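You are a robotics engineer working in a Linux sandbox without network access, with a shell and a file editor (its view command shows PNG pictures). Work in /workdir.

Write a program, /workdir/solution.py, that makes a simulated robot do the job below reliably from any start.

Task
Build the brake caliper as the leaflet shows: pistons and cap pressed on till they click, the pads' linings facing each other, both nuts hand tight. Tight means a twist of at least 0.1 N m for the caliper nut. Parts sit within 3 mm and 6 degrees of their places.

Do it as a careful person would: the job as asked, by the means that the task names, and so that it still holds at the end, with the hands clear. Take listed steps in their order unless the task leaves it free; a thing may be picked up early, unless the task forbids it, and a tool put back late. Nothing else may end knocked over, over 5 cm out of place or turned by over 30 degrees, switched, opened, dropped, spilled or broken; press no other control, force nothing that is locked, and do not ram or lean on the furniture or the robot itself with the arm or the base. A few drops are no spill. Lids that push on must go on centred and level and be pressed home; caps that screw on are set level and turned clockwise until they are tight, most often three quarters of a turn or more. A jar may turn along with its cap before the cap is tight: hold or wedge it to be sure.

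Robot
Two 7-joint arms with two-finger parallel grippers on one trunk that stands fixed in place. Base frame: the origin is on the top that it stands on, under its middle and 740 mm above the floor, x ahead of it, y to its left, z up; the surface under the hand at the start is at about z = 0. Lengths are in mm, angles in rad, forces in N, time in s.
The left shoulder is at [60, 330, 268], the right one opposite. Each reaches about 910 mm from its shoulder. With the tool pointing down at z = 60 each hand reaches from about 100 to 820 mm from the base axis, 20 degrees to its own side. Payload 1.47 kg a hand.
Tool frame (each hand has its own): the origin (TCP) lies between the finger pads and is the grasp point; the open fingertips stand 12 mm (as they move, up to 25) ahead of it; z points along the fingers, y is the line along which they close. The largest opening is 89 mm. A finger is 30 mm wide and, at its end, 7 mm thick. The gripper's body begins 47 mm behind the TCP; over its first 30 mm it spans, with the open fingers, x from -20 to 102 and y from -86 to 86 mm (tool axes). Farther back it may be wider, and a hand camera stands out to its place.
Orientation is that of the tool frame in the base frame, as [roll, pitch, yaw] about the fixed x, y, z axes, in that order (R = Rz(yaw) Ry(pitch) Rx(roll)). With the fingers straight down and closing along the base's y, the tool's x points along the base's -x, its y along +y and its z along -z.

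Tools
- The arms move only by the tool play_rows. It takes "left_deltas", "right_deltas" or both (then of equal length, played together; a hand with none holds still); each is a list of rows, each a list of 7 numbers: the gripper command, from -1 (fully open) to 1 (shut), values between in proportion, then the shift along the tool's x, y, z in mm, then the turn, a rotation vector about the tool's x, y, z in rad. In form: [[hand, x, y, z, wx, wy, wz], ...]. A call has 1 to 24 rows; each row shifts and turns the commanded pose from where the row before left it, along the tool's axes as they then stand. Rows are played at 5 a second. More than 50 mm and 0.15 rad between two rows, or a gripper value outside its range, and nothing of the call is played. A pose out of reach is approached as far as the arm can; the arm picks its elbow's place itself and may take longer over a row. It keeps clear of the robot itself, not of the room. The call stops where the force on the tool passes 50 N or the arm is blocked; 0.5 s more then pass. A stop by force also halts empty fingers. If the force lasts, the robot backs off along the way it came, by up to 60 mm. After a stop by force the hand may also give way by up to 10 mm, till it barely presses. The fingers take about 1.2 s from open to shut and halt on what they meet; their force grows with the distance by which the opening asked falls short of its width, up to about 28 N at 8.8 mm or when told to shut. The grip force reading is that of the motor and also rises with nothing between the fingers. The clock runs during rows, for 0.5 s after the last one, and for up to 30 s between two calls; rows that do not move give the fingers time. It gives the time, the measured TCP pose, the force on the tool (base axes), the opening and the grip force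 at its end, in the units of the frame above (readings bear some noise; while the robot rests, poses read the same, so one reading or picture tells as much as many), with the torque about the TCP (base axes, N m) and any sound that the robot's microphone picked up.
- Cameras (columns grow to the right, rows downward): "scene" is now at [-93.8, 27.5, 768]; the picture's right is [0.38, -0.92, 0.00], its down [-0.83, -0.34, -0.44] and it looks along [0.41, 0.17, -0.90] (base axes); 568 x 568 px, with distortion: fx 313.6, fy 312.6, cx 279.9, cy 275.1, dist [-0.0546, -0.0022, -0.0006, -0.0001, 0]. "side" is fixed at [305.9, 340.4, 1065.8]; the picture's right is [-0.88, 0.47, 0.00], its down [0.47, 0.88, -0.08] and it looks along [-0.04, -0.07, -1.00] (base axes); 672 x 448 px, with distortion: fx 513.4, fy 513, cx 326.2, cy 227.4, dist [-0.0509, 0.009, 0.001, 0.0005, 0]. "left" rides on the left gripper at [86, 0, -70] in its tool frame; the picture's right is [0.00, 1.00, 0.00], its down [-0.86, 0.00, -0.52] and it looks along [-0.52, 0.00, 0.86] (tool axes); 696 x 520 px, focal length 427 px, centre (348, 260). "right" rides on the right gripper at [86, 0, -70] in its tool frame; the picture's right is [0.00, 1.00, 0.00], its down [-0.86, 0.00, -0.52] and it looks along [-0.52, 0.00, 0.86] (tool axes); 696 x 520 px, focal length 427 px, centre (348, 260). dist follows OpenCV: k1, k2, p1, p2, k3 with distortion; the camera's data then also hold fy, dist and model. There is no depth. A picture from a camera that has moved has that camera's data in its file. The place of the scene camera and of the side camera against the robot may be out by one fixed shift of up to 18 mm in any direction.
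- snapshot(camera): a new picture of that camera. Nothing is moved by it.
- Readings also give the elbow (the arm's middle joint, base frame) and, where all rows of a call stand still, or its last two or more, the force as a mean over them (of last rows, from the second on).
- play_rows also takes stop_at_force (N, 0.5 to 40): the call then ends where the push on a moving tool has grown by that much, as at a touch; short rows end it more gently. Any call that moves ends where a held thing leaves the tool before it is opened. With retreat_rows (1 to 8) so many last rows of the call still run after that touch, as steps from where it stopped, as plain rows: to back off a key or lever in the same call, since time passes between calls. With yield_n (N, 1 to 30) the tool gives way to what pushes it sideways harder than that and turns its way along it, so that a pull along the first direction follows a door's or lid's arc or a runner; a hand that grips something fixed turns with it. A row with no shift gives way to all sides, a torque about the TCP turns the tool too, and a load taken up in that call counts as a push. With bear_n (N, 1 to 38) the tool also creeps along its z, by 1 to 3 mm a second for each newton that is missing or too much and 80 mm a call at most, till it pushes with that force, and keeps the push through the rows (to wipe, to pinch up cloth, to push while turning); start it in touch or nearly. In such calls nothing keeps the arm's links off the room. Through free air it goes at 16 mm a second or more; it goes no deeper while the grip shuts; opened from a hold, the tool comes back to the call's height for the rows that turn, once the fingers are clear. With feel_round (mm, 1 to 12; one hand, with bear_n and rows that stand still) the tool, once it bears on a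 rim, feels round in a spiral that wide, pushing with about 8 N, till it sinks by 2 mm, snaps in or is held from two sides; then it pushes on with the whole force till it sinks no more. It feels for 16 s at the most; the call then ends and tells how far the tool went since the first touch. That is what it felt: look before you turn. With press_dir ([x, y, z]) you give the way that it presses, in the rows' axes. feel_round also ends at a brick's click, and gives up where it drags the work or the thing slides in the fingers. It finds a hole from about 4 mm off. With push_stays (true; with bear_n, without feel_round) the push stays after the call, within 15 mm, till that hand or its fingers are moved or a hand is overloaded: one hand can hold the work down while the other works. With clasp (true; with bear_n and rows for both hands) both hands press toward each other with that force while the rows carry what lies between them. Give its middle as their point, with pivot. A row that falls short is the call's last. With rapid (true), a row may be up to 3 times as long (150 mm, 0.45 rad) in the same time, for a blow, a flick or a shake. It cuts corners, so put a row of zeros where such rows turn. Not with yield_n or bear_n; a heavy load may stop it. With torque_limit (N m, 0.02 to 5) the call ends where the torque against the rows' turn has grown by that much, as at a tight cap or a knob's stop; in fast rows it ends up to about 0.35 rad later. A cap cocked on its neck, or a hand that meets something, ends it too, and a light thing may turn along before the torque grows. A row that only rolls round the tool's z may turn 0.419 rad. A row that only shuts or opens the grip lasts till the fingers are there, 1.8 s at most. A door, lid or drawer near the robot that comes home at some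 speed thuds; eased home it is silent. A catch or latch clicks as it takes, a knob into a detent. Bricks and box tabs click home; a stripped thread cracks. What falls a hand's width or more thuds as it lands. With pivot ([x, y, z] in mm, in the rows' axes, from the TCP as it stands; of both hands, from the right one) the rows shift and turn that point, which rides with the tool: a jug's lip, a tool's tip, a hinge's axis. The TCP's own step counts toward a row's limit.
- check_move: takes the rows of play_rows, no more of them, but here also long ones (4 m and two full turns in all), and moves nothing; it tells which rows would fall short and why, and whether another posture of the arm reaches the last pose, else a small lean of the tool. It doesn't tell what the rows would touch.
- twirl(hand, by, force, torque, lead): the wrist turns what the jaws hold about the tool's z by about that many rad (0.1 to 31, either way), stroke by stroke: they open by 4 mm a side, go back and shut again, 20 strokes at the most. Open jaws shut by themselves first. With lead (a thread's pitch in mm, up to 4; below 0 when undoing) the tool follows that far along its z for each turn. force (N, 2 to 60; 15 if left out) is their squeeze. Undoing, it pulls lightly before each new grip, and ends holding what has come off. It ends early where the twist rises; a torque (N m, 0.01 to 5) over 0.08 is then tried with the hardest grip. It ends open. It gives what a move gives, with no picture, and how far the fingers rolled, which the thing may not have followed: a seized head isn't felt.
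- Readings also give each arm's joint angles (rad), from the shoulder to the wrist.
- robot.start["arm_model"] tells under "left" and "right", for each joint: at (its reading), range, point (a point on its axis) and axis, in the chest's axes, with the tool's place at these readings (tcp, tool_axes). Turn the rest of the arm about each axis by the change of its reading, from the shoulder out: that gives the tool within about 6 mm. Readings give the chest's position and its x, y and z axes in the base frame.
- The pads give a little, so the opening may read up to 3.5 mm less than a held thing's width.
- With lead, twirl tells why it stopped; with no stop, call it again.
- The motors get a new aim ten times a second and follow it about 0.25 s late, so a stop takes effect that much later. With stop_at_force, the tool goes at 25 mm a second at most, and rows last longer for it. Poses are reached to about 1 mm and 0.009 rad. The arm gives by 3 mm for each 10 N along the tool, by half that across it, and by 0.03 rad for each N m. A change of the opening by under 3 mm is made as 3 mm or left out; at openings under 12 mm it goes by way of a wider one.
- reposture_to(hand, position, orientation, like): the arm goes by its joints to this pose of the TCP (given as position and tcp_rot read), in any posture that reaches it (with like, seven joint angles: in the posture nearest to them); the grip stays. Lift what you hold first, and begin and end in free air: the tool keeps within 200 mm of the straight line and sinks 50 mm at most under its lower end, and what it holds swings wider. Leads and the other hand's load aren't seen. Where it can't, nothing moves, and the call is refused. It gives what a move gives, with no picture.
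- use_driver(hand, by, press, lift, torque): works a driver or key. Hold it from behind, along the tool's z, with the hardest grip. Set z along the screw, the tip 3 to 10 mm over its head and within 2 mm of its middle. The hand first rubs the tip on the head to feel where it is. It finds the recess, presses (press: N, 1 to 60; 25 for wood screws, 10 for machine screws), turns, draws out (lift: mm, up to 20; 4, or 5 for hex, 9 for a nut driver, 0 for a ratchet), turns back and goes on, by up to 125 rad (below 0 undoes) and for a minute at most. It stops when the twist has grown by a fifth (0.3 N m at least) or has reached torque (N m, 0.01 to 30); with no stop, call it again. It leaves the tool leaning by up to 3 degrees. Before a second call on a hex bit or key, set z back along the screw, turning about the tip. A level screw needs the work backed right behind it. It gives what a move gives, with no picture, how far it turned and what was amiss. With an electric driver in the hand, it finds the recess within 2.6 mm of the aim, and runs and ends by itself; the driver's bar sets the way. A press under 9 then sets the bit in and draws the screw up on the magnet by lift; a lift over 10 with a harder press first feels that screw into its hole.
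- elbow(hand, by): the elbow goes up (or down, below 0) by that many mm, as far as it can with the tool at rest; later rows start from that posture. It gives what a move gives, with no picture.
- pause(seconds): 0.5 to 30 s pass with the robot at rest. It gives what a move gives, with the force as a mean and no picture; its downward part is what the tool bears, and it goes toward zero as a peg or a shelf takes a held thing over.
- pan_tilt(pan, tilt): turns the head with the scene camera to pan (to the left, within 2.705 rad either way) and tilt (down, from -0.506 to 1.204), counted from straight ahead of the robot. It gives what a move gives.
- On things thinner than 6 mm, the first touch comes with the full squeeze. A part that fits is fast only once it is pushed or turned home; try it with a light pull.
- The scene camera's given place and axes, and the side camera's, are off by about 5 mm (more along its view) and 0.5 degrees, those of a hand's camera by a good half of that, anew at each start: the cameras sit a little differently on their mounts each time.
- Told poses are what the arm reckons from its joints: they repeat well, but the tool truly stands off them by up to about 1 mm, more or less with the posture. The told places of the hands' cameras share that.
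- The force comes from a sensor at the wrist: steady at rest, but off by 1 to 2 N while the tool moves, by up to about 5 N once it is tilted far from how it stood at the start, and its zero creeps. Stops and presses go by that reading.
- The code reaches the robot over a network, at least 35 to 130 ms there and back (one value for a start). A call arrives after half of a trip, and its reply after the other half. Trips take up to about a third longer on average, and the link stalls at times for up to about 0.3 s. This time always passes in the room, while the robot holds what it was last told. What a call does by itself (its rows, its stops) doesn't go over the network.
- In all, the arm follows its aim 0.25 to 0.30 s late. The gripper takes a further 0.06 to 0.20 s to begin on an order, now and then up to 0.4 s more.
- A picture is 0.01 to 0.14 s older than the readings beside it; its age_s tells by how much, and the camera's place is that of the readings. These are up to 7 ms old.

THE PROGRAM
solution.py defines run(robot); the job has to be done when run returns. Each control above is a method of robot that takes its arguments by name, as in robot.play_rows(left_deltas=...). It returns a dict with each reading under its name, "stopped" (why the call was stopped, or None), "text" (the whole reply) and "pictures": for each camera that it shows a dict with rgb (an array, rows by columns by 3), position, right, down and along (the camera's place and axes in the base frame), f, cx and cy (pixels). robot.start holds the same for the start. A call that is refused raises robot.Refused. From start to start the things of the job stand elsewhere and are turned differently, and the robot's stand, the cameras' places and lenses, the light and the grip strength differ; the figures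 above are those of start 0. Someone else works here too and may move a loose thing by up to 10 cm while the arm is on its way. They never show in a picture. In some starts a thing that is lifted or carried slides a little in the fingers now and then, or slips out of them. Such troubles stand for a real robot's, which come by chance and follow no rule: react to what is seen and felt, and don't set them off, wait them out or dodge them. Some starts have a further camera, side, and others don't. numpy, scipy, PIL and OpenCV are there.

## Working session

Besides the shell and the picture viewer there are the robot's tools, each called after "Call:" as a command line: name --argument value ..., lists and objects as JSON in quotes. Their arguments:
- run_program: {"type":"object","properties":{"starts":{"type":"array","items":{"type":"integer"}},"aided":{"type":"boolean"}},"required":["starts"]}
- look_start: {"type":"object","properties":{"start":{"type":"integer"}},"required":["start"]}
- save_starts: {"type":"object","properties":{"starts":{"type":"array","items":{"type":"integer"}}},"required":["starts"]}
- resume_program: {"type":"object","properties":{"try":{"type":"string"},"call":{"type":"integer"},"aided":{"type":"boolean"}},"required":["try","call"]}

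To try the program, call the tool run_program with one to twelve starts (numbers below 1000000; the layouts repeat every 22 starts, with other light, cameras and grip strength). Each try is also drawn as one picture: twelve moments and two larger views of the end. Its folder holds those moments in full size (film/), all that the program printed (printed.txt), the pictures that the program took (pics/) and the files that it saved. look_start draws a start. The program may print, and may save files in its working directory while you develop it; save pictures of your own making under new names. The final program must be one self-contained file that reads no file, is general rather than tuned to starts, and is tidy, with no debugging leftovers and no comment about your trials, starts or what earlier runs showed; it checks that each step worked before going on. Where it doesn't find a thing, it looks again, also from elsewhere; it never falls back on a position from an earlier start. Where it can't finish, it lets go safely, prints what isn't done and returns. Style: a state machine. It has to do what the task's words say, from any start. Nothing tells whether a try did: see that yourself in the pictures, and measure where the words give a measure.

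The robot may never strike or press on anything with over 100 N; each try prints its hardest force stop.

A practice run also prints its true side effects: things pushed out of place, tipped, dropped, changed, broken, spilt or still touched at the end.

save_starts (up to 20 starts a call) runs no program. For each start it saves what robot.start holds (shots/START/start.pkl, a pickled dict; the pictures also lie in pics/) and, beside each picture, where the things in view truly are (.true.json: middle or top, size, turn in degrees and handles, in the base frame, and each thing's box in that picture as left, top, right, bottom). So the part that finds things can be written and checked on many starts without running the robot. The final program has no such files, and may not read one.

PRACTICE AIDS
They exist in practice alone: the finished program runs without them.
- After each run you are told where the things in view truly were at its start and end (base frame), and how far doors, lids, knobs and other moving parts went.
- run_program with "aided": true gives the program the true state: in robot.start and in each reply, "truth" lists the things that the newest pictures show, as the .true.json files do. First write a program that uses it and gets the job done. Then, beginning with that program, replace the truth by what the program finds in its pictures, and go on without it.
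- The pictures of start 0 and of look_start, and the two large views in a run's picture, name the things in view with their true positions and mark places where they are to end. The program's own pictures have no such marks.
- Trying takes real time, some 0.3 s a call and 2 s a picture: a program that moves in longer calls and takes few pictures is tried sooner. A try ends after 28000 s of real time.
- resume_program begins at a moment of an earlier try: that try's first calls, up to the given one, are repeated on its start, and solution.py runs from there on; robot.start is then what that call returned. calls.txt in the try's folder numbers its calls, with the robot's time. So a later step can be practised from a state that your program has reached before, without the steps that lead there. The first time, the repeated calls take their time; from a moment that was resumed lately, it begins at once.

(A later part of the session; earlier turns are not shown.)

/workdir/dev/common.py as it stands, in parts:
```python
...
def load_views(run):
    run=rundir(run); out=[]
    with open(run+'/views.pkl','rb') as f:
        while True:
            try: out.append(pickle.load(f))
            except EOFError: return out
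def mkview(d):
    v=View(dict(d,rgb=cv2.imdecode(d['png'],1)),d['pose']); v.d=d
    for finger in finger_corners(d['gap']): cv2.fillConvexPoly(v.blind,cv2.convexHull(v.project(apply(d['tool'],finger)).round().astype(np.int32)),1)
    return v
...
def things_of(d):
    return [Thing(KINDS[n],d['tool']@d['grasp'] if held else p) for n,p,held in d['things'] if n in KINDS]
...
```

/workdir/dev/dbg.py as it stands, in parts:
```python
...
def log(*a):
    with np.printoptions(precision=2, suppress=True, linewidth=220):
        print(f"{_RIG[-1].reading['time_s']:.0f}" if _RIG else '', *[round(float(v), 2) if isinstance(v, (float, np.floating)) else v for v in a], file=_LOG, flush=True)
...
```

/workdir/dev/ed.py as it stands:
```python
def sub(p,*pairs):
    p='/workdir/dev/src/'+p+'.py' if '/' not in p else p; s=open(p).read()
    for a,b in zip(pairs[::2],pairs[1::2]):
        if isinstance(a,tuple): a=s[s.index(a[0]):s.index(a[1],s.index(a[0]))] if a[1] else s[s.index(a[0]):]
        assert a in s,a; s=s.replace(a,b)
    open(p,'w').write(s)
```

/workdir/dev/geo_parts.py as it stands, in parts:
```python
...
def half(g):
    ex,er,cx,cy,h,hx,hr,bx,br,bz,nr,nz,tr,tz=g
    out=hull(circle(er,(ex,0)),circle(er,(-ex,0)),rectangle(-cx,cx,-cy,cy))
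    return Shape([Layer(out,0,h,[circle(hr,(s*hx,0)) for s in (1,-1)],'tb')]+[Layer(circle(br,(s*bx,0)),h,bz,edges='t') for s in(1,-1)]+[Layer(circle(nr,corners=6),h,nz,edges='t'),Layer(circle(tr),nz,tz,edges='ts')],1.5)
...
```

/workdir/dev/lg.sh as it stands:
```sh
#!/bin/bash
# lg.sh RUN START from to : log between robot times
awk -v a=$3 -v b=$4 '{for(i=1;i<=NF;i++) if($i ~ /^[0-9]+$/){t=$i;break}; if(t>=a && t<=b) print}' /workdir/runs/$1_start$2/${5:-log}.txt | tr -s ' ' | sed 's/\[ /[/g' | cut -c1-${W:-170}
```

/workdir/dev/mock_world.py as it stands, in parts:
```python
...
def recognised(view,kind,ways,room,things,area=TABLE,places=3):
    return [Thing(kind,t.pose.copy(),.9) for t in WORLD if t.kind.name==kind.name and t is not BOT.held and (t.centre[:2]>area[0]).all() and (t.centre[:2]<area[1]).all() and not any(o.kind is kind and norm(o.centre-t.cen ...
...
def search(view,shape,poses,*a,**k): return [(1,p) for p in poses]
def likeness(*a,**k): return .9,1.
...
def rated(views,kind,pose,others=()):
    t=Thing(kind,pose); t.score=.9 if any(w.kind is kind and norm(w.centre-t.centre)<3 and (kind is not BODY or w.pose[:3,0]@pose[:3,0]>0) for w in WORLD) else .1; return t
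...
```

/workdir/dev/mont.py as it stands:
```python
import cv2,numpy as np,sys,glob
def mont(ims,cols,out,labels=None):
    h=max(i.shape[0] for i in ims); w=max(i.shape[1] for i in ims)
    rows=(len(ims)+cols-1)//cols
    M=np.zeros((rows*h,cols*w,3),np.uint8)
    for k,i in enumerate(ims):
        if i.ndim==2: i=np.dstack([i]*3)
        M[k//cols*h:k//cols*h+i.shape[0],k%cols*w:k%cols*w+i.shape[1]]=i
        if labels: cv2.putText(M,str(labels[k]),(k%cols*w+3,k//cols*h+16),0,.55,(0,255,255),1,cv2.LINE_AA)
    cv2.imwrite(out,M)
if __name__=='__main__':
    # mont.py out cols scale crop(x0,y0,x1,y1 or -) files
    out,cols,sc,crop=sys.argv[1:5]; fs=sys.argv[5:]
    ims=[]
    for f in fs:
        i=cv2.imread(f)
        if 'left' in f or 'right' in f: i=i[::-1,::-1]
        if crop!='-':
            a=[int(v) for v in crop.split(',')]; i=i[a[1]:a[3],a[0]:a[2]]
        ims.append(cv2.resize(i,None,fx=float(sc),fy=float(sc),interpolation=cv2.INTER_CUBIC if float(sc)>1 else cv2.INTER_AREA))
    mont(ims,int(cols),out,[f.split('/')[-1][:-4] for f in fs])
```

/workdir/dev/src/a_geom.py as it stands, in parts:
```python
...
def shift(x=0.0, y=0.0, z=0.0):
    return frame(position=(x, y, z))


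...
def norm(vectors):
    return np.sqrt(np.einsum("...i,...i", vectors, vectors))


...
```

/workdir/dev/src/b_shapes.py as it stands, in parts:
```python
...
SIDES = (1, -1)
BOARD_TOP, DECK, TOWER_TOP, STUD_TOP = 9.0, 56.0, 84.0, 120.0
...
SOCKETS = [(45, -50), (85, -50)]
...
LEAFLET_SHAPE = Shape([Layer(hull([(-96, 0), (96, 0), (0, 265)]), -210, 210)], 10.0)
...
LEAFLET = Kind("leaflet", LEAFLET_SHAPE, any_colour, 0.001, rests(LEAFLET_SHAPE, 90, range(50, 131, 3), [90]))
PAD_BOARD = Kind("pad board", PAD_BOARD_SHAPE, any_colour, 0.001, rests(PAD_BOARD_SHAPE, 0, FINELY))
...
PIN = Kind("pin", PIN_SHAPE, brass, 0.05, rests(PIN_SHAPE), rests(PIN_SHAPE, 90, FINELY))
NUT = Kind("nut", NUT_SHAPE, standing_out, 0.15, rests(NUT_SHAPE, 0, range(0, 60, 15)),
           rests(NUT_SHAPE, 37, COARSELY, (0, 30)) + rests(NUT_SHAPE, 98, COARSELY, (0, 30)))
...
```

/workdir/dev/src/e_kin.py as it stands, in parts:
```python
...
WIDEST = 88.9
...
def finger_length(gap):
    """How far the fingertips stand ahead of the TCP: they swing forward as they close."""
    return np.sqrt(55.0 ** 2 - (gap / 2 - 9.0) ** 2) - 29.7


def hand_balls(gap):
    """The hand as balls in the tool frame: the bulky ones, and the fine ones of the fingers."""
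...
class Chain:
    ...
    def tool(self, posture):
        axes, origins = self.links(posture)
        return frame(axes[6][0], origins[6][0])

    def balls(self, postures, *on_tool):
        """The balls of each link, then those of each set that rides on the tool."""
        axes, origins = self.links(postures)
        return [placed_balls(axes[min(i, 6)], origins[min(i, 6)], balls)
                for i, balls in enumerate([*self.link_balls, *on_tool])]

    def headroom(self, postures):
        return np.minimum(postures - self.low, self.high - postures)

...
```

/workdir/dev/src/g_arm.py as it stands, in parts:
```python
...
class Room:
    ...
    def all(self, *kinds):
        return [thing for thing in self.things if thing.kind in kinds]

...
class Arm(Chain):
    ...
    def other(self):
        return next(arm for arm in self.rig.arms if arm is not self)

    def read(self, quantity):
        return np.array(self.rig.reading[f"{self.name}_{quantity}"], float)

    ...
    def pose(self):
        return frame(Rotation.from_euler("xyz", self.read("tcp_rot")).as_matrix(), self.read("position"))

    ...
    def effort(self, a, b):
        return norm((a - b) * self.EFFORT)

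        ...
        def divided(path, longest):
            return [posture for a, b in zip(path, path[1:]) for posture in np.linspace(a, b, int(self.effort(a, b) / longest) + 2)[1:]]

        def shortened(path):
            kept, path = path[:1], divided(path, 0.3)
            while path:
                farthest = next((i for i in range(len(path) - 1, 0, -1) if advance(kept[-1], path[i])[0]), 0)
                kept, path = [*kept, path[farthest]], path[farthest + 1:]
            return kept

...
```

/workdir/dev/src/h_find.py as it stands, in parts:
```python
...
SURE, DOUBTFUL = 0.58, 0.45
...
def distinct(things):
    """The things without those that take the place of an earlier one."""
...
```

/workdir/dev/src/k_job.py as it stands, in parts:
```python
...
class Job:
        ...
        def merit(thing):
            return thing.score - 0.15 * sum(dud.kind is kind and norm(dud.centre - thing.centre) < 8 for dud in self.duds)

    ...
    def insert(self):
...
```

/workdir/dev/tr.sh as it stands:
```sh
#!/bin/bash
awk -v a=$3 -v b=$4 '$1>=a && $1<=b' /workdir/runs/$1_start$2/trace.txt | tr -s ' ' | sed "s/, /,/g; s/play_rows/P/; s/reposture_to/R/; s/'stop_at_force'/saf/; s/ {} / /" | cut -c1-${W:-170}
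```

Call:
run_program --starts '[232,238,237,231,228,246,258,242]' --aided true

```text
start 232: the program ran to its end; ended at 1602 s after 753 calls; force stops 0; side effects: ws tee was pushed out of place; picture: runs/023_start232/film.png
truly, at the start (base frame, mm): caliper body middle [191.0, -88.0, 60.0], turned -89.0 degrees; pad pin middle [175.0, 90.0, 32.0], turned -90.0 degrees; brake pad middle [271.0, 190.0, 23.0], turned -90.0 degrees; pad pin middle [175.0, 50.0, 32.0], turned -90.0 degrees; brake pad middle [271.0, 80.0, 23.0], turned 90.0 degrees; outer caliper half middle [289.0, -364.0, 34.0], turned 83.0 degrees; brake piston middle [175.0, 210.0, 20.0], turned -90.0 degrees; caliper nut middle [156.0, -221.0, 15.0], turned -51.0 degrees; brake piston middle [175.0, 147.0, 20.0], turned -90.0 degrees; caliper nut middle [133.0, -254.0, 8.0], turned 0.0 degrees; bleed nipple cap middle [212.0, -369.0, 16.0], turned 87.0 degrees; brake caliper leaflet middle [486.0, -12.0, 133.0], turned -87.0 degrees; brake pad board middle [225.0, 135.0, 12.0], turned -90.0 degrees; orange t-shirt middle [467.0, -348.0, 44.0], its own corners (two of the hem, then the upper outer ends) [[373.0, -356.0, 4.0], [477.0, -329.0, 2.0], [386.0, -477.0, 12.0], [398.0, -288.0, 1.0]], the middle of its top edge [577.0, -380.0, 5.0], 12% lying open; caliper parts board middle [233.0, -312.0, 9.0], turned -95.0 degrees
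truly, at the end (base frame, mm): caliper body middle [191.0, -88.0, 60.0], turned -89.0 degrees; pad pin middle [212.0, -61.0, 61.0], turned -138.0 degrees; brake pad middle [193.0, -87.0, 65.0], turned -89.0 degrees; pad pin middle [213.0, -113.0, 61.0], turned -151.0 degrees; brake pad middle [193.0, -88.0, 74.0], turned 91.0 degrees; outer caliper half middle [191.0, -87.0, 102.0], turned 91.0 degrees; brake piston middle [185.0, -69.0, 49.0], turned -105.0 degrees; caliper nut middle [192.0, -144.0, 112.0], turned -101.0 degrees; brake piston middle [186.0, -106.0, 49.0], turned -81.0 degrees; caliper nut middle [133.0, -254.0, 8.0], turned 0.0 degrees; bleed nipple cap middle [212.0, -369.0, 16.0], turned 87.0 degrees; brake caliper leaflet middle [442.0, -168.0, 133.0], turned -88.0 degrees; orange t-shirt middle [462.0, -417.0, 42.0], its own corners (two of the hem, then the upper outer ends) [[380.0, -466.0, 2.0], [457.0, -388.0, 2.0], [458.0, -567.0, 12.0], [368.0, -400.0, 1.0]], the middle of its top edge [577.0, -383.0, 4.0], 12% lying open; caliper parts board middle [233.0, -312.0, 9.0], turned -95.0 degrees
Setback: it found no way there; nothing moved
Setback: it found no way there; nothing moved
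Setback: it found no way there; nothing moved
Setback: it found no way there; nothing moved
Setback: it found no way there; nothing moved
Setback: it found no way there; nothing moved
Setback: it found no way there; nothing moved
Setback: it found no way there; nothing moved
Not done: nut, cap

start 238: the program ran to its end; ended at 1235 s after 537 calls; force stops 1, the hardest at 61 N; side effects: none; picture: runs/023_start238/film.png
truly, at the start (base frame, mm): caliper body middle [222.0, 13.0, 60.0], turned -170.0 degrees; pad pin middle [175.0, 190.0, 32.0], turned -90.0 degrees; brake pad middle [271.0, 290.0, 23.0], turned -90.0 degrees; pad pin middle [175.0, 150.0, 32.0], turned -90.0 degrees; brake pad middle [271.0, 180.0, 23.0], turned 90.0 degrees; outer caliper half middle [276.0, -261.0, 33.0], turned 158.0 degrees; brake piston middle [175.0, 310.0, 20.0], turned -90.0 degrees; caliper nut middle [168.0, -303.0, 15.0], turned 58.0 degrees; brake piston middle [175.0, 247.0, 20.0], turned -90.0 degrees; caliper nut middle [117.0, -174.0, 8.0], turned 72.0 degrees; bleed nipple cap middle [133.0, -205.0, 16.0], turned 98.0 degrees; brake caliper leaflet middle [485.0, 114.0, 133.0], turned -78.0 degrees; orange t-shirt middle [467.0, -248.0, 44.0], its own corners (two of the hem, then the upper outer ends) [[373.0, -256.0, 4.0], [477.0, -229.0, 2.0], [386.0, -377.0, 12.0], [398.0, -188.0, 1.0]], the middle of its top edge [577.0, -280.0, 5.0], 12% lying open; brake pad board middle [225.0, 235.0, 12.0], turned -90.0 degrees; caliper parts board middle [218.0, -209.0, 9.0], turned -90.0 degrees
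truly, at the end (base frame, mm): caliper body middle [222.0, 13.0, 60.0], turned -170.0 degrees; pad pin middle [251.0, -2.0, 61.0], turned -40.0 degrees; brake pad middle [222.0, 11.0, 65.0], turned -170.0 degrees; pad pin middle [200.0, -12.0, 61.0], turned -49.0 degrees; brake pad middle [222.0, 11.0, 74.0], turned 10.0 degrees; outer caliper half middle [222.0, 13.0, 102.0], turned -170.0 degrees; brake piston middle [202.0, 16.0, 49.0], turned -33.0 degrees; caliper nut middle [165.0, 3.0, 112.0], turned -33.0 degrees; brake piston middle [239.0, 22.0, 49.0], turned -156.0 degrees; caliper nut middle [278.0, 23.0, 112.0], turned -136.0 degrees; bleed nipple cap middle [222.0, 13.0, 119.0], turned 74.0 degrees; orange t-shirt middle [467.0, -248.0, 44.0], its own corners (two of the hem, then the upper outer ends) [[373.0, -256.0, 4.0], [477.0, -229.0, 2.0], [386.0, -377.0, 12.0], [398.0, -188.0, 1.0]], the middle of its top edge [577.0, -280.0, 5.0], 12% lying open; caliper parts board middle [218.0, -209.0, 9.0], turned -90.0 degrees
Setback: the piston is not where it was
The caliper is built.

start 237: the program ran to its end; ended at 1752 s after 764 calls; force stops 0; side effects: none; picture: runs/023_start237/film.png
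truly, at the start (base frame, mm): caliper body middle [201.0, -48.0, 60.0], turned 101.0 degrees; pad pin middle [225.0, 140.0, 32.0], turned -90.0 degrees; brake pad middle [321.0, 240.0, 23.0], turned -90.0 degrees; pad pin middle [225.0, 100.0, 32.0], turned -90.0 degrees; brake pad middle [321.0, 130.0, 23.0], turned 90.0 degrees; outer caliper half middle [337.0, -257.0, 33.0], turned -172.0 degrees; brake piston middle [225.0, 260.0, 20.0], turned -90.0 degrees; caliper nut middle [210.0, -160.0, 8.0], turned 97.0 degrees; brake piston middle [225.0, 197.0, 20.0], turned -90.0 degrees; caliper nut middle [261.0, -353.0, 15.0], turned 108.0 degrees; bleed nipple cap middle [235.0, -225.0, 16.0], turned -20.0 degrees; brake caliper leaflet middle [539.0, 109.0, 133.0], turned -83.0 degrees; brake pad board middle [275.0, 185.0, 12.0], turned -90.0 degrees; orange t-shirt middle [517.0, -298.0, 44.0], its own corners (two of the hem, then the upper outer ends) [[423.0, -306.0, 4.0], [527.0, -279.0, 2.0], [436.0, -427.0, 12.0], [448.0, -238.0, 1.0]], the middle of its top edge [627.0, -330.0, 5.0], 12% lying open
truly, at the end (base frame, mm): caliper body middle [200.0, -48.0, 60.0], turned 101.0 degrees; pad pin middle [175.0, -26.0, 61.0], turned -45.0 degrees; brake pad middle [198.0, -47.0, 65.0], turned 101.0 degrees; pad pin middle [185.0, -77.0, 61.0], turned -154.0 degrees; brake pad middle [199.0, -49.0, 74.0], turned -79.0 degrees; outer caliper half middle [200.0, -47.0, 102.0], turned -79.0 degrees; brake piston middle [203.0, -29.0, 49.0], turned -126.0 degrees; caliper nut middle [211.0, -104.0, 112.0], turned 112.0 degrees; brake piston middle [210.0, -65.0, 49.0], turned -161.0 degrees; caliper nut middle [190.0, 8.0, 112.0], turned 74.0 degrees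; bleed nipple cap middle [200.0, -48.0, 119.0], turned -12.0 degrees; orange t-shirt middle [517.0, -298.0, 43.0], its own corners (two of the hem, then the upper outer ends) [[423.0, -306.0, 3.0], [527.0, -278.0, 2.0], [438.0, -428.0, 12.0], [448.0, -238.0, 1.0]], the middle of its top edge [627.0, -330.0, 5.0], 12% lying open; caliper parts board middle [275.0, -266.0, 9.0], turned -90.0 degrees
Setback: the pin is not where it was
Setback: it found no way there; nothing moved
Setback: the pin is not where it was
Setback: it found no way there; nothing moved
Setback: it found no way there; nothing moved
Setback: it found no way there; nothing moved
Setback: it found no way there; nothing moved
Setback: the fingers met something by the nut
The caliper is built.

start 231: the program ran to its end; ended at 1601 s after 656 calls; force stops 0; side effects: none; picture: runs/023_start231/film.png
truly, at the start (base frame, mm): caliper body middle [240.0, 203.0, 60.0], turned -73.0 degrees; pad pin middle [175.0, 390.0, 32.0], turned -90.0 degrees; brake pad middle [271.0, 490.0, 23.0], turned -90.0 degrees; pad pin middle [175.0, 350.0, 32.0], turned -90.0 degrees; brake pad middle [271.0, 380.0, 23.0], turned 90.0 degrees; outer caliper half middle [227.0, 39.0, 34.0], turned -16.0 degrees; brake piston middle [175.0, 510.0, 20.0], turned -90.0 degrees; caliper nut middle [144.0, -119.0, 10.0], turned 141.0 degrees; brake piston middle [175.0, 447.0, 20.0], turned -90.0 degrees; caliper nut middle [125.0, -61.0, 6.0], turned -99.0 degrees; bleed nipple cap middle [235.0, -58.0, 16.0], turned -135.0 degrees; orange t-shirt middle [467.0, -48.0, 44.0], its own corners (two of the hem, then the upper outer ends) [[373.0, -56.0, 4.0], [477.0, -29.0, 2.0], [386.0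, -177.0, 12.0], [398.0, 12.0, 1.0]], the middle of its top edge [577.0, -80.0, 5.0], 12% lying open; brake caliper leaflet middle [460.0, 278.0, 133.0], turned -84.0 degrees; caliper parts board middle [225.0, -15.0, 9.0], turned -90.0 degrees; brake pad board middle [225.0, 435.0, 12.0], turned -90.0 degrees
truly, at the end (base frame, mm): caliper body middle [240.0, 203.0, 60.0], turned -73.0 degrees; pad pin middle [267.0, 184.0, 61.0], turned 105.0 degrees; brake pad middle [242.0, 203.0, 65.0], turned -73.0 degrees; pad pin middle [252.0, 234.0, 61.0], turned -89.0 degrees; brake pad middle [242.0, 204.0, 74.0], turned 107.0 degrees; outer caliper half middle [239.0, 203.0, 102.0], turned -73.0 degrees; brake piston middle [229.0, 219.0, 49.0], turned 159.0 degrees; caliper nut middle [223.0, 257.0, 112.0], turned 2.0 degrees; brake piston middle [239.0, 184.0, 49.0], turned 153.0 degrees; caliper nut middle [256.0, 148.0, 112.0], turned -175.0 degrees; bleed nipple cap middle [239.0, 203.0, 119.0], turned -88.0 degrees; orange t-shirt middle [467.0, -48.0, 44.0], its own corners (two of the hem, then the upper outer ends) [[373.0, -56.0, 4.0], [477.0, -29.0, 2.0], [386.0, -177.0, 12.0], [398.0, 12.0, 1.0]], the middle of its top edge [577.0, -80.0, 5.0], 12% lying open
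Setback: the pin is not where it was
Setback: the pin is not where it was
Setback: no way to take the pin
Setback: the pin is not where it was
Setback: the pin is not where it was
The caliper is built.

start 228: the program ran to its end; ended at 1211 s after 509 calls; force stops 0; side effects: none; picture: runs/023_start228/film.png
truly, at the start (base frame, mm): caliper body middle [260.0, 29.0, 60.0], turned -4.0 degrees; pad pin middle [175.0, 190.0, 32.0], turned -90.0 degrees; brake pad middle [271.0, 290.0, 23.0], turned -90.0 degrees; pad pin middle [175.0, 150.0, 32.0], turned -90.0 degrees; brake pad middle [271.0, 180.0, 23.0], turned 90.0 degrees; outer caliper half middle [215.0, -250.0, 31.0], turned 97.0 degrees; brake piston middle [175.0, 310.0, 20.0], turned -90.0 degrees; caliper nut middle [192.0, -131.0, 15.0], turned -172.0 degrees; brake piston middle [175.0, 247.0, 20.0], turned -90.0 degrees; caliper nut middle [138.0, -220.0, 10.0], turned 178.0 degrees; bleed nipple cap middle [130.0, -185.0, 7.0], turned 177.0 degrees; brake caliper leaflet middle [484.0, 144.0, 133.0], turned -90.0 degrees; brake pad board middle [225.0, 235.0, 12.0], turned -90.0 degrees
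truly, at the end (base frame, mm): caliper body middle [260.0, 28.0, 60.0], turned -4.0 degrees; pad pin middle [236.0, 51.0, 61.0], turned -140.0 degrees; brake pad middle [259.0, 30.0, 65.0], turned -4.0 degrees; pad pin middle [287.0, 47.0, 61.0], turned -82.0 degrees; brake pad middle [260.0, 30.0, 74.0], turned 176.0 degrees; outer caliper half middle [261.0, 29.0, 102.0], turned -4.0 degrees; brake piston middle [278.0, 21.0, 49.0], turned 53.0 degrees; caliper nut middle [317.0, 24.0, 112.0], turned -173.0 degrees; brake piston middle [241.0, 24.0, 49.0], turned -35.0 degrees; caliper nut middle [203.0, 32.0, 112.0], turned 73.0 degrees; bleed nipple cap middle [261.0, 29.0, 119.0], turned 154.0 degrees; orange t-shirt middle [467.0, -248.0, 44.0], its own corners (two of the hem, then the upper outer ends) [[373.0, -256.0, 4.0], [477.0, -229.0, 2.0], [386.0, -377.0, 12.0], [398.0, -188.0, 1.0]], the middle of its top edge [577.0, -280.0, 5.0], 12% lying open; caliper parts board middle [235.0, -218.0, 9.0], turned -89.0 degrees
Setback: the outer half slipped out of the fingers
The caliper is built.

start 246: the program ran to its end; ended at 1265 s after 532 calls; force stops 1, the hardest at 52 N; side effects: none; picture: runs/023_start246/film.png
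truly, at the start (base frame, mm): caliper body middle [166.0, -104.0, 60.0], turned 55.0 degrees; pad pin middle [175.0, 90.0, 32.0], turned -90.0 degrees; brake pad middle [271.0, 190.0, 23.0], turned -90.0 degrees; pad pin middle [175.0, 50.0, 32.0], turned -90.0 degrees; brake pad middle [271.0, 80.0, 23.0], turned 90.0 degrees; outer caliper half middle [261.0, -404.0, 28.0], turned -90.0 degrees; brake piston middle [175.0, 210.0, 20.0], turned -90.0 degrees; caliper nut middle [309.0, -237.0, 10.0], turned 37.0 degrees; brake piston middle [175.0, 147.0, 20.0], turned -90.0 degrees; caliper nut middle [182.0, -431.0, 8.0], turned 177.0 degrees; bleed nipple cap middle [323.0, -352.0, 7.0], turned -42.0 degrees; brake caliper leaflet middle [497.0, -18.0, 133.0], turned -80.0 degrees; orange t-shirt middle [467.0, -348.0, 44.0], its own corners (two of the hem, then the upper outer ends) [[373.0, -356.0, 4.0], [477.0, -329.0, 2.0], [386.0, -477.0, 12.0], [398.0, -288.0, 1.0]], the middle of its top edge [577.0, -380.0, 5.0], 12% lying open; caliper parts board middle [215.0, -320.0, 9.0], turned -87.0 degrees; brake pad board middle [225.0, 135.0, 12.0], turned -90.0 degrees
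truly, at the end (base frame, mm): caliper body middle [167.0, -104.0, 60.0], turned 54.0 degrees; pad pin middle [135.0, -113.0, 61.0], turned -19.0 degrees; brake pad middle [165.0, -104.0, 65.0], turned 54.0 degrees; pad pin middle [166.0, -71.0, 61.0], turned -36.0 degrees; brake pad middle [165.0, -103.0, 74.0], turned -126.0 degrees; outer caliper half middle [167.0, -105.0, 102.0], turned 54.0 degrees; brake piston middle [161.0, -123.0, 49.0], turned -131.0 degrees; caliper nut middle [200.0, -58.0, 112.0], turned 139.0 degrees; brake piston middle [183.0, -93.0, 49.0], turned -96.0 degrees; caliper nut middle [133.0, -150.0, 112.0], turned -167.0 degrees; bleed nipple cap middle [167.0, -104.0, 119.0], turned 0.0 degrees; orange t-shirt middle [467.0, -348.0, 44.0], its own corners (two of the hem, then the upper outer ends) [[373.0, -356.0, 4.0], [477.0, -329.0, 2.0], [386.0, -477.0, 12.0], [398.0, -288.0, 1.0]], the middle of its top edge [577.0, -380.0, 5.0], 12% lying open; caliper parts board middle [215.0, -320.0, 9.0], turned -87.0 degrees; brake caliper leaflet middle [497.0, -18.0, 133.0], turned -80.0 degrees
Setback: the nut is not where it was
The caliper is built.

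start 258: the program ran to its end; ended at 1319 s after 570 calls; force stops 0; side effects: none; picture: runs/023_start258/film.png
truly, at the start (base frame, mm): caliper body middle [232.0, 203.0, 60.0], turned -48.0 degrees; pad pin middle [175.0, 390.0, 32.0], turned -90.0 degrees; brake pad middle [271.0, 490.0, 23.0], turned -90.0 degrees; pad pin middle [175.0, 350.0, 32.0], turned -90.0 degrees; brake pad middle [271.0, 380.0, 23.0], turned 90.0 degrees; outer caliper half middle [225.0, 47.0, 32.0], turned 172.0 degrees; brake piston middle [175.0, 510.0, 20.0], turned -90.0 degrees; caliper nut middle [332.0, 6.0, 8.0], turned 80.0 degrees; brake piston middle [175.0, 447.0, 20.0], turned -90.0 degrees; caliper nut middle [143.0, -95.0, 15.0], turned -40.0 degrees; bleed nipple cap middle [201.0, -63.0, 16.0], turned 111.0 degrees; orange t-shirt middle [467.0, -48.0, 44.0], its own corners (two of the hem, then the upper outer ends) [[373.0, -56.0, 4.0], [477.0, -29.0, 2.0], [386.0, -177.0, 12.0], [398.0, 12.0, 1.0]], the middle of its top edge [577.0, -80.0, 5.0], 12% lying open; brake caliper leaflet middle [463.0, 349.0, 133.0], turned -88.0 degrees; caliper parts board middle [225.0, -15.0, 9.0], turned -90.0 degrees
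truly, at the end (base frame, mm): caliper body middle [232.0, 204.0, 60.0], turned -47.0 degrees; pad pin middle [265.0, 198.0, 61.0], turned 147.0 degrees; brake pad middle [234.0, 205.0, 65.0], turned -47.0 degrees; pad pin middle [229.0, 237.0, 61.0], turned -50.0 degrees; brake pad middle [234.0, 205.0, 74.0], turned 133.0 degrees; outer caliper half middle [232.0, 204.0, 102.0], turned 133.0 degrees; brake piston middle [215.0, 213.0, 49.0], turned -174.0 degrees; caliper nut middle [194.0, 246.0, 112.0], turned -134.0 degrees; brake piston middle [240.0, 186.0, 49.0], turned 176.0 degrees; caliper nut middle [271.0, 162.0, 112.0], turned -45.0 degrees; bleed nipple cap middle [232.0, 204.0, 119.0], turned 120.0 degrees; orange t-shirt middle [466.0, -48.0, 43.0], its own corners (two of the hem, then the upper outer ends) [[366.0, -56.0, 2.0], [477.0, -29.0, 2.0], [387.0, -178.0, 12.0], [397.0, 12.0, 1.0]], the middle of its top edge [577.0, -80.0, 5.0], 12% lying open
Setback: the pin is not where it was
The caliper is built.

start 242: the program ran to its end; ended at 1083 s after 503 calls; force stops 2, the hardest at 53 N; side effects: none; picture: runs/023_start242/film.png
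truly, at the start (base frame, mm): caliper body middle [264.0, 190.0, 60.0], turned 180.0 degrees; pad pin middle [172.0, 382.0, 32.0], turned -95.0 degrees; brake pad middle [276.0, 474.0, 23.0], turned -95.0 degrees; pad pin middle [169.0, 342.0, 32.0], turned -95.0 degrees; brake pad middle [267.0, 364.0, 23.0], turned 85.0 degrees; outer caliper half middle [206.0, 65.0, 30.0], turned 12.0 degrees; brake piston middle [182.0, 502.0, 20.0], turned -95.0 degrees; caliper nut middle [168.0, -97.0, 15.0], turned 120.0 degrees; brake piston middle [177.0, 439.0, 20.0], turned -95.0 degrees; caliper nut middle [139.0, -24.0, 8.0], turned 58.0 degrees; bleed nipple cap middle [222.0, -85.0, 16.0], turned 9.0 degrees; orange t-shirt middle [467.0, -48.0, 44.0], its own corners (two of the hem, then the upper outer ends) [[373.0, -56.0, 4.0], [477.0, -29.0, 2.0], [386.0, -177.0, 12.0], [398.0, 12.0, 1.0]], the middle of its top edge [577.0, -80.0, 5.0], 12% lying open; caliper parts board middle [242.0, -28.0, 9.0], turned -107.0 degrees; brake caliper leaflet middle [503.0, 331.0, 133.0], turned -95.0 degrees
truly, at the end (base frame, mm): caliper body middle [264.0, 190.0, 60.0], turned -180.0 degrees; pad pin middle [238.0, 170.0, 61.0], turned 109.0 degrees; brake pad middle [276.0, 474.0, 23.0], turned -94.0 degrees; pad pin middle [169.0, 342.0, 32.0], turned -94.0 degrees; brake pad middle [267.0, 364.0, 23.0], turned 86.0 degrees; outer caliper half middle [206.0, 65.0, 30.0], turned 12.0 degrees; brake piston middle [246.0, 196.0, 49.0], turned 162.0 degrees; caliper nut middle [168.0, -97.0, 15.0], turned 120.0 degrees; brake piston middle [283.0, 197.0, 49.0], turned -127.0 degrees; caliper nut middle [139.0, -24.0, 8.0], turned 58.0 degrees; bleed nipple cap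 middle [222.0, -85.0, 16.0], turned 9.0 degrees; orange t-shirt middle [467.0, -48.0, 44.0], its own corners (two of the hem, then the upper outer ends) [[373.0, -56.0, 4.0], [477.0, -29.0, 2.0], [386.0, -177.0, 12.0], [398.0, 12.0, 1.0]], the middle of its top edge [577.0, -80.0, 5.0], 12% lying open
Setback: the piston is not where it was
Setback: the fingers missed the pin
Setback: the pin is not where it was
Setback: the pin is not where it was
Setback: the fingers missed the pin
Setback: the pin is not where it was
Setback: no way to take the pin
Setback: the pin is not where it was
Setback: no way to take the pin
Not done: pin, pad with its lining up, pad with its lining down, outer half, nut, nut, cap
```

```bash
cd /workdir
for s in 238 246 242; do grep -B1 -E "passed|over 50|force on the tool (p|w|r)" runs/023_start$s/trace.txt | tr -s ' ' | sed 's/ M \[.*gap/ gap/; s/, /,/g' | cut -c1-170; done; grep -h release runs/023_start238/log.txt | head -2 | tr -s ' '
grep -h "== survey" runs/023_start232/log.txt | sed -E 's/.* ([0-9]+) == survey.*(eaflet\[[^]]*\]).*/\1 \2/' | cut -c1-40| tr '\n' ' '; echo; grep -h '!!' runs/023_start232/log.txt runs/023_start237/log.txt | grep Refused | sed -E 's/Refused.*//' | tr '\n' ';'
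python3 - <<'E'
import re,glob,numpy as np
for d in sorted(glob.glob('/workdir/runs/023_*')):
    o=[]
    for l in open(d+'/trace.txt'):
        if 'reposture' in l:
            F=np.array(eval(re.search(r'F (\[.*?\])',l)[1]))
            if np.hypot(*F[:2])>3 or abs(F[2])>6: o.append(l.split()[0]+l.split()[2][0]+str(F.round().astype(int)))
    print(d[-3:],*o[:6])
E
```

```text
306.2 play_rows right {'stop_at_force': 4} [239.4,22.9,88.1] F [0.1,0.2,-0.9] gap 32.0 28.0 stopped in row 8 (right hand): TOUCH 
307.9 play_rows right {'bear_n': 8,'feel_round': 5,'press_dir': [0.010999778168008756,0.007592121292799351,0.9999106782980819]} [239.5,23.2,80.9] F [-0.5,-0.1,0.6] gap 32
194.7 play_rows right {'stop_at_force': 4} [160.0,-122.2,89.7] F [-0.1,-0.2,0.1] gap 31.6 28.5 stopped in row 6 (right hand): TOUCH 
197.0 play_rows right {'bear_n': 8,'feel_round': 5,'press_dir': [0.015999317342071415,0.005591908594889753,0.9998563658860478]} [159.6,-123.2,81.7] F [-0.2,0.0,-0.3] gap 
281.3 play_rows left {'stop_at_force': 4} [278.5,195.5,90.9] F [0.1,0.1,-0.6] gap 31.7 27.9 stopped in row 7 (left hand): TOUCH 
286.0 play_rows left {'bear_n': 8,'feel_round': 5,'press_dir': [0.3419582634502767,-0.004315770943542935,0.9397052304734893]} [277.6,195.7,85.0] F [0.8,-1.4,-0.8] gap 31.
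286.6 play_rows left {} [277.3,195.9,84.9] F [-0.3,0.2,1.2] gap 40.8 0.2 stopped in row 1 (left hand): the force on the tool passed its limit at 50 N (the readings are fr
142 release [ 0.29 0.34 11.24 -0.26 -0.22 45.16] F [ 0.2 1.1 -1. ]
308 release [ 0.07 0.45 8.71 0.16 -0.19 -74.93] F [-0.5 -0.1 0.6]
48 eaflet[487, -13, 132] 870 eaflet[442, -168, 133] 988 eaflet[442, -168, 132] 1110 eaflet[443, -167, 133] 1218 eaflet[442, -167, 132] 1308 eaflet[442, -167, 133] 1430 eaflet[443, -167, 133] 1545 eaflet[442, -167, 132] 
834 !! pick ;946 !! pick ;1069 !! pick ;1182 !! pick ;v97 1266 !! inspect ;1382 !! pick ;1509 !! pick ;v120 1592 !! inspect ;791 !! insert ;908 !! inspect ;228
231
232
237
238
242
246
258
```

```bash
cd /workdir; cat > /tmp/t1.py <<'E'
import sys,re; sys.path.insert(0,'/workdir/dev')
from common import *
V=load_views((23,232)); L=lambda d:[t for t in things_of(d) if t.kind is LEAFLET][0].pose; a,b=L(V[5]),L(V[-1])
for d in V[40:76]:
    v=mkview(d); x,y=likeness(v,LEAFLET_SHAPE,a),likeness(v,LEAFLET_SHAPE,b)
    if max(x[1],y[1])>.05 and abs(x[0]-y[0])>.3: print(int(d['t']),'old' if x[0]>y[0] else 'NEW',end='; ')
E
python3 /tmp/t1.py; echo; dev/tr.sh 023 232 805 850 | sed -E 's/ F \[.*//' | grep -v pause | tr '\n' ';'
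```

```text
370 old; 388 old; 408 old; 427 old; 431 old; 448 old; 473 old; 485 old; 489 old; 510 old; 791 NEW; 796 NEW; 852 NEW; 855 NEW; 870 NEW; 904 NEW; 923 NEW; 963 NEW; 
806.5 R left [-199.0,688.5,246.1];807.8 R right [227.2,-203.0,285.3];809.1 R right [142.4,-199.0,172.5];812.2 R right [187.5,-244.1,172.9];827.2 P right [187.5,-243.9,173.0];829.0 R right [163.4,-218.6,180.2];830.8 R right [150.1,-219.1,145.0];832.2 R right [144.5,-230.0,114.2];833.3 R right [141.9,-239.2,97.2];834.3 R right [139.7,-245.2,88.6];835.4 P right [139.7,-245.1,88.6];837.6 P right [140.4,-244.4,138.9];839.2 R right [244.9,-263.6,213.2];840.9 R right [309.4,-296.4,296.3];842.5 R right [358.2,-315.2,360.3];843.6 pan_tilt right {'pan': 0.15,'tilt': 1.1} [358.2,-315.3,360.3];846.9 R right [343.5,-290.0,290.4];849.3 R right [313.2,-267.1,230.7];
```

```bash
cd /workdir; dev/tr.sh 023 232 510 792 | sed -E 's/ M \[.*//; s/\{[^}]*\} //; s/right/r/; s/left/l/' | grep -v pause | awk '{split($6,f,/[][,]/); if($2!="P") printf "%s %s %s %s %s; ", int($1),substr($2,1,1),$3,$4,(f[2]^2+f[3]^2>1.2?$6:"")}' | sed -E 's/\.[0-9]([],])/\1/g'; ls runs/023_start232/film | head -14 | tr '\n' ' '
```

```text
515 R r [158,-212,131] ; 520 R r [190,-233,147] ; 523 R r [220,-259,163] ; 525 R r [193,-244,141] ; 526 R r [165,-219,132] ; 545 R r [284,-263,249] ; 547 R r [358,-315,360] ; 551 R l [326,715,283] ; 552 R l [544,212,228] ; 554 R l [406,-182,407] ; 555 R l [402,-125,253] ; 556 R l [165,-214,85] ; 567 R l [183,-203,117] ; 567 R l [182,-204,130] ; 569 R l [203,-144,196] ; 584 R l [191,-143,182] ; 629 t l [191,-144,138] ; 695 t l [192,-144,136] ; 761 t l [191,-144,134] ; 784 t l [192,-144,134] ; 789 R l [192,-146,186] ; 00_0s.png 01_47s.png 02_111s.png 03_177s.png 04_282s.png 05_400s.png 06_629s.png 07_902s.png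 08_1075s.png 09_1255s.png 10_1391s.png 11_1602s.png 
```

```bash
cd /workdir; grep -E '!!' runs/023_start237/log.txt | cut -c1-60 | tr '\n' ';'; echo; grep -i -B2 refus runs/023_start237/calls.txt | head -8;  dev/lg.sh 023 237 770 800 | cut -c1-120;  dev/tr.sh 023 237 784 800 | sed -E 's/ F \[.*//; s/\{[^}]*\} //' | tr '\n' ';'; echo; dev/tr.sh 023 237 900 912 | sed -E 's/ F \[.*//; s/\{[^}]*\} //' | tr '\n' ';'; echo;  dev/tr.sh 023 232 1258 1267 | sed -E 's/ F \[.*//; s/\{[^}]*\} //' | tr '\n' ';'
```

```text
265 !! inspect Setback('the pin is not where it was');443 !! inspect Setback('the pin is not where it was');791 !! insert Refused('it found no way there; nothing moved';908 !! inspect Refused('it found no way there; nothing moved;v99 1268 !! pick Setback('the fingers met something by the n;
v75 788 == pick nut cpu7 left [0. 0. 27.44] lean 0.09 gap 12.7 28.0 q6 1.47 
791 !! insert Refused('it found no way there; nothing moved')
796 grasp [0.01 0.03 -0.53 0.04 0.75 0.06] 0.66 
784.6 P left [260.6,-352.6,35.7];786.0 P left [260.6,-352.8,35.9];788.4 P left [260.5,-352.9,85.6];791.4 R left [306.9,-301.2,91.1];793.2 P left [306.2,-301.9,123.0];795.0 R left [260.9,-352.7,86.2];796.0 pause right [359.0,-314.7,360.3];797.7 P left [260.5,-353.0,58.5];
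902.0 R left [235.3,-174.4,175.6];903.4 R left [256.5,-276.7,144.0];905.5 R left [322.9,-355.9,153.1];907.4 R left [307.6,-367.7,141.1];908.4 R left [300.1,-369.9,132.5];911.2 P left [300.1,-369.5,147.2];
1260.2 R left [209.3,-127.0,157.8];1261.5 R left [160.3,-184.4,125.2];1262.7 R left [163.7,-204.3,107.8];1263.8 pause right [358.6,-315.6,360.2];1265.5 R left [195.4,-298.8,141.4];
```

```bash
cd /workdir/dev; python3 - <<'E'
from ed import sub
sub('g_arm','foreign = np.hstack(self.other.balls(other_posture, hand_balls(WIDEST)[0]))','foreign = np.hstack(self.other.balls(other_posture, hand_balls(WIDEST)[0], np.array(finger_balls(0) + finger_balls(WIDEST))))',
('        fingers = [(0, side * (gap / 2 + out)','        if self.load:\n            fingers +='),'        postures, fingers = np.atleast_2d(postures), finger_balls(gap)\n',
'self.headroom(np.atleast_2d(postures)).min(1) * 200 - 10], axis=0)','''self.headroom(postures).min(1) * 200 - 10,
                       *(self.effort(postures, posture) * 60 - 24 for posture in self.refused)], axis=0)''',
'        self.load = self.grasp = None\n','        self.load = self.grasp = None\n        self.refused = []\n',
'costs += 1 - spare / 25 + 2 * (first[:, 5] < 0)','costs += np.interp(spare, (0, 8, 25), (6, 0.7, 0)) + 2 * (first[:, 5] < 0)',
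('            needed = (cramped','            return clear.all()'),'''            from_ends = 40 * np.abs(line[:, None] - ends).max(2)
            spare = self.spare(line, self.other.posture, self.gap, 15 + from_ends.min(1, initial=25))
            clear = spare > (cramped + from_ends).min(1, initial=3)
''',
'        trees = [[[end]] for end in ends]\n','''        def nearly_straight(a, b):
            middle = (a + b) / 2
            bulge = self.tool(middle) - (self.tool(a) + self.tool(b)) / 2
            return [b] if norm(bulge[:3, 3]) < 15 else nearly_straight(a, middle) + nearly_straight(middle, b)

        trees = [[[end]] for end in ends]
''','''                return divided(shortened(shortened(trees[1][-1] + trees[0][-1][-2::-1])[::-1]), 0.9)
''','''                path = divided(shortened(shortened(trees[1][-1] + trees[0][-1][-2::-1])[::-1]), 0.9)
                return [posture for a, b in zip([ends[0], *path], path) for posture in nearly_straight(a, b)]
''','''            if self.effort(self.posture, posture) < 0.2:
''','''            if self.effort(self.posture, posture) < 0.2:
                self.refused.append(posture)
''')
sub('e_kin','def about(','''def finger_balls(gap):
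    """A few coarse balls that cover the fingers."""
    return [(0, side * (gap / 2 + out), finger_length(gap) - back, 18) for side in SIDES for out, back in ((3, 11), (12, 38))]


def about(''')
sub('h_find','''colour. A standing pin mirrors what is around it."""
    if thing.kind is PIN and abs(thing.pose[2, 2]) > 0.7:''','''colour. A pin that stands among other things mirrors theirs."""
    if thing.kind is PIN and abs(thing.pose[2, 2]) > 0.7 and others:''')
sub('k_job',('        found, chosen = [], []','        self.room.things += chosen'),'''        chosen = []

        def consider(found):
            chosen[:] = distinct(sorted([*chosen, *found], key=merit, reverse=True))[:count]

        if kind is PIN:
            consider(rated(views, PIN, board.pose @ shift(*socket, BOARD_TOP), [board])
                     for board in self.room.all(PAD_BOARD) for socket in SOCKETS)
        for ways in (kind.upright, kind.fallen):
            if ways and count and (kind is NUT or sum(merit(thing) > SURE for thing in chosen) < count):
                for view in views:
                    consider(recognised(view, kind, ways, self.room, self.room.things, places=count + 1 + 2 * self.setbacks))
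''')
E
cd ..; grep -h "^[0-9]* 306.2" runs/023_start238/calls.txt
cat > /tmp/t1.py <<'E'
import sys,re,glob; sys.path.insert(0,'/workdir/dev')
from common import *
R={}
for f in sorted(glob.glob('/workdir/runs/023_*')):
    V=load_views((23,int(f[-3:]))); L=open(f+'/log.txt').read()
    for m in re.finditer(r'v(\d+) v(\d+) \d+ +pinned.*\n\d+ == inspect (.*) cpu\d+ \[(.*?)\].*\n(.*)',L):
        vs=[mkview(V[int(i)]) for i in m.groups()[:2]]; T=things_of(V[min(int(m[2])+1,len(V)-1)]); c=np.array(m[4].split(),float)
        t=min(T,key=lambda t:norm(t.centre-c)); o=[x for x in T if x is not t]
        if norm(t.centre-c)<1: R.setdefault((m[3],'!!' in m[5] and 'Refused' not in m[5]),[]).append((round(100*min(rated([v],t.kind,t.pose,o).score for v in vs)),round(100*rated(vs,t.kind,t.pose,o).score)))
for k,v in R.items(): print(k,len(v),*[f'{a}/{b}' for a,b in sorted(v)[:7]])
E
python3 /tmp/t1.py
```

```text
154 306.2 s play_rows
('piston', False) 16 76/78 85/88 88/91 89/89 89/89 89/91 89/92
('pin', False) 15 61/68 69/73 69/75 70/73 71/78 71/81 73/80
('lining up', False) 7 79/80 80/81 80/81 81/83 82/85 83/84 84/86
('ning down', False) 7 86/87 89/89 90/90 91/92 91/93 92/92 94/94
('uter half', True) 1 65/65
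('uter half', False) 7 62/65 65/66 68/69 69/69 70/70 70/72 70/72
('nut', False) 26 58/61 62/73 63/68 63/76 65/75 67/75 68/68
('cap', False) 6 68/78 80/85 86/86 88/89 93/93 96/96
('pin', True) 4 33/56 42/63 84/87 93/95
('nut', True) 1 68/69
```

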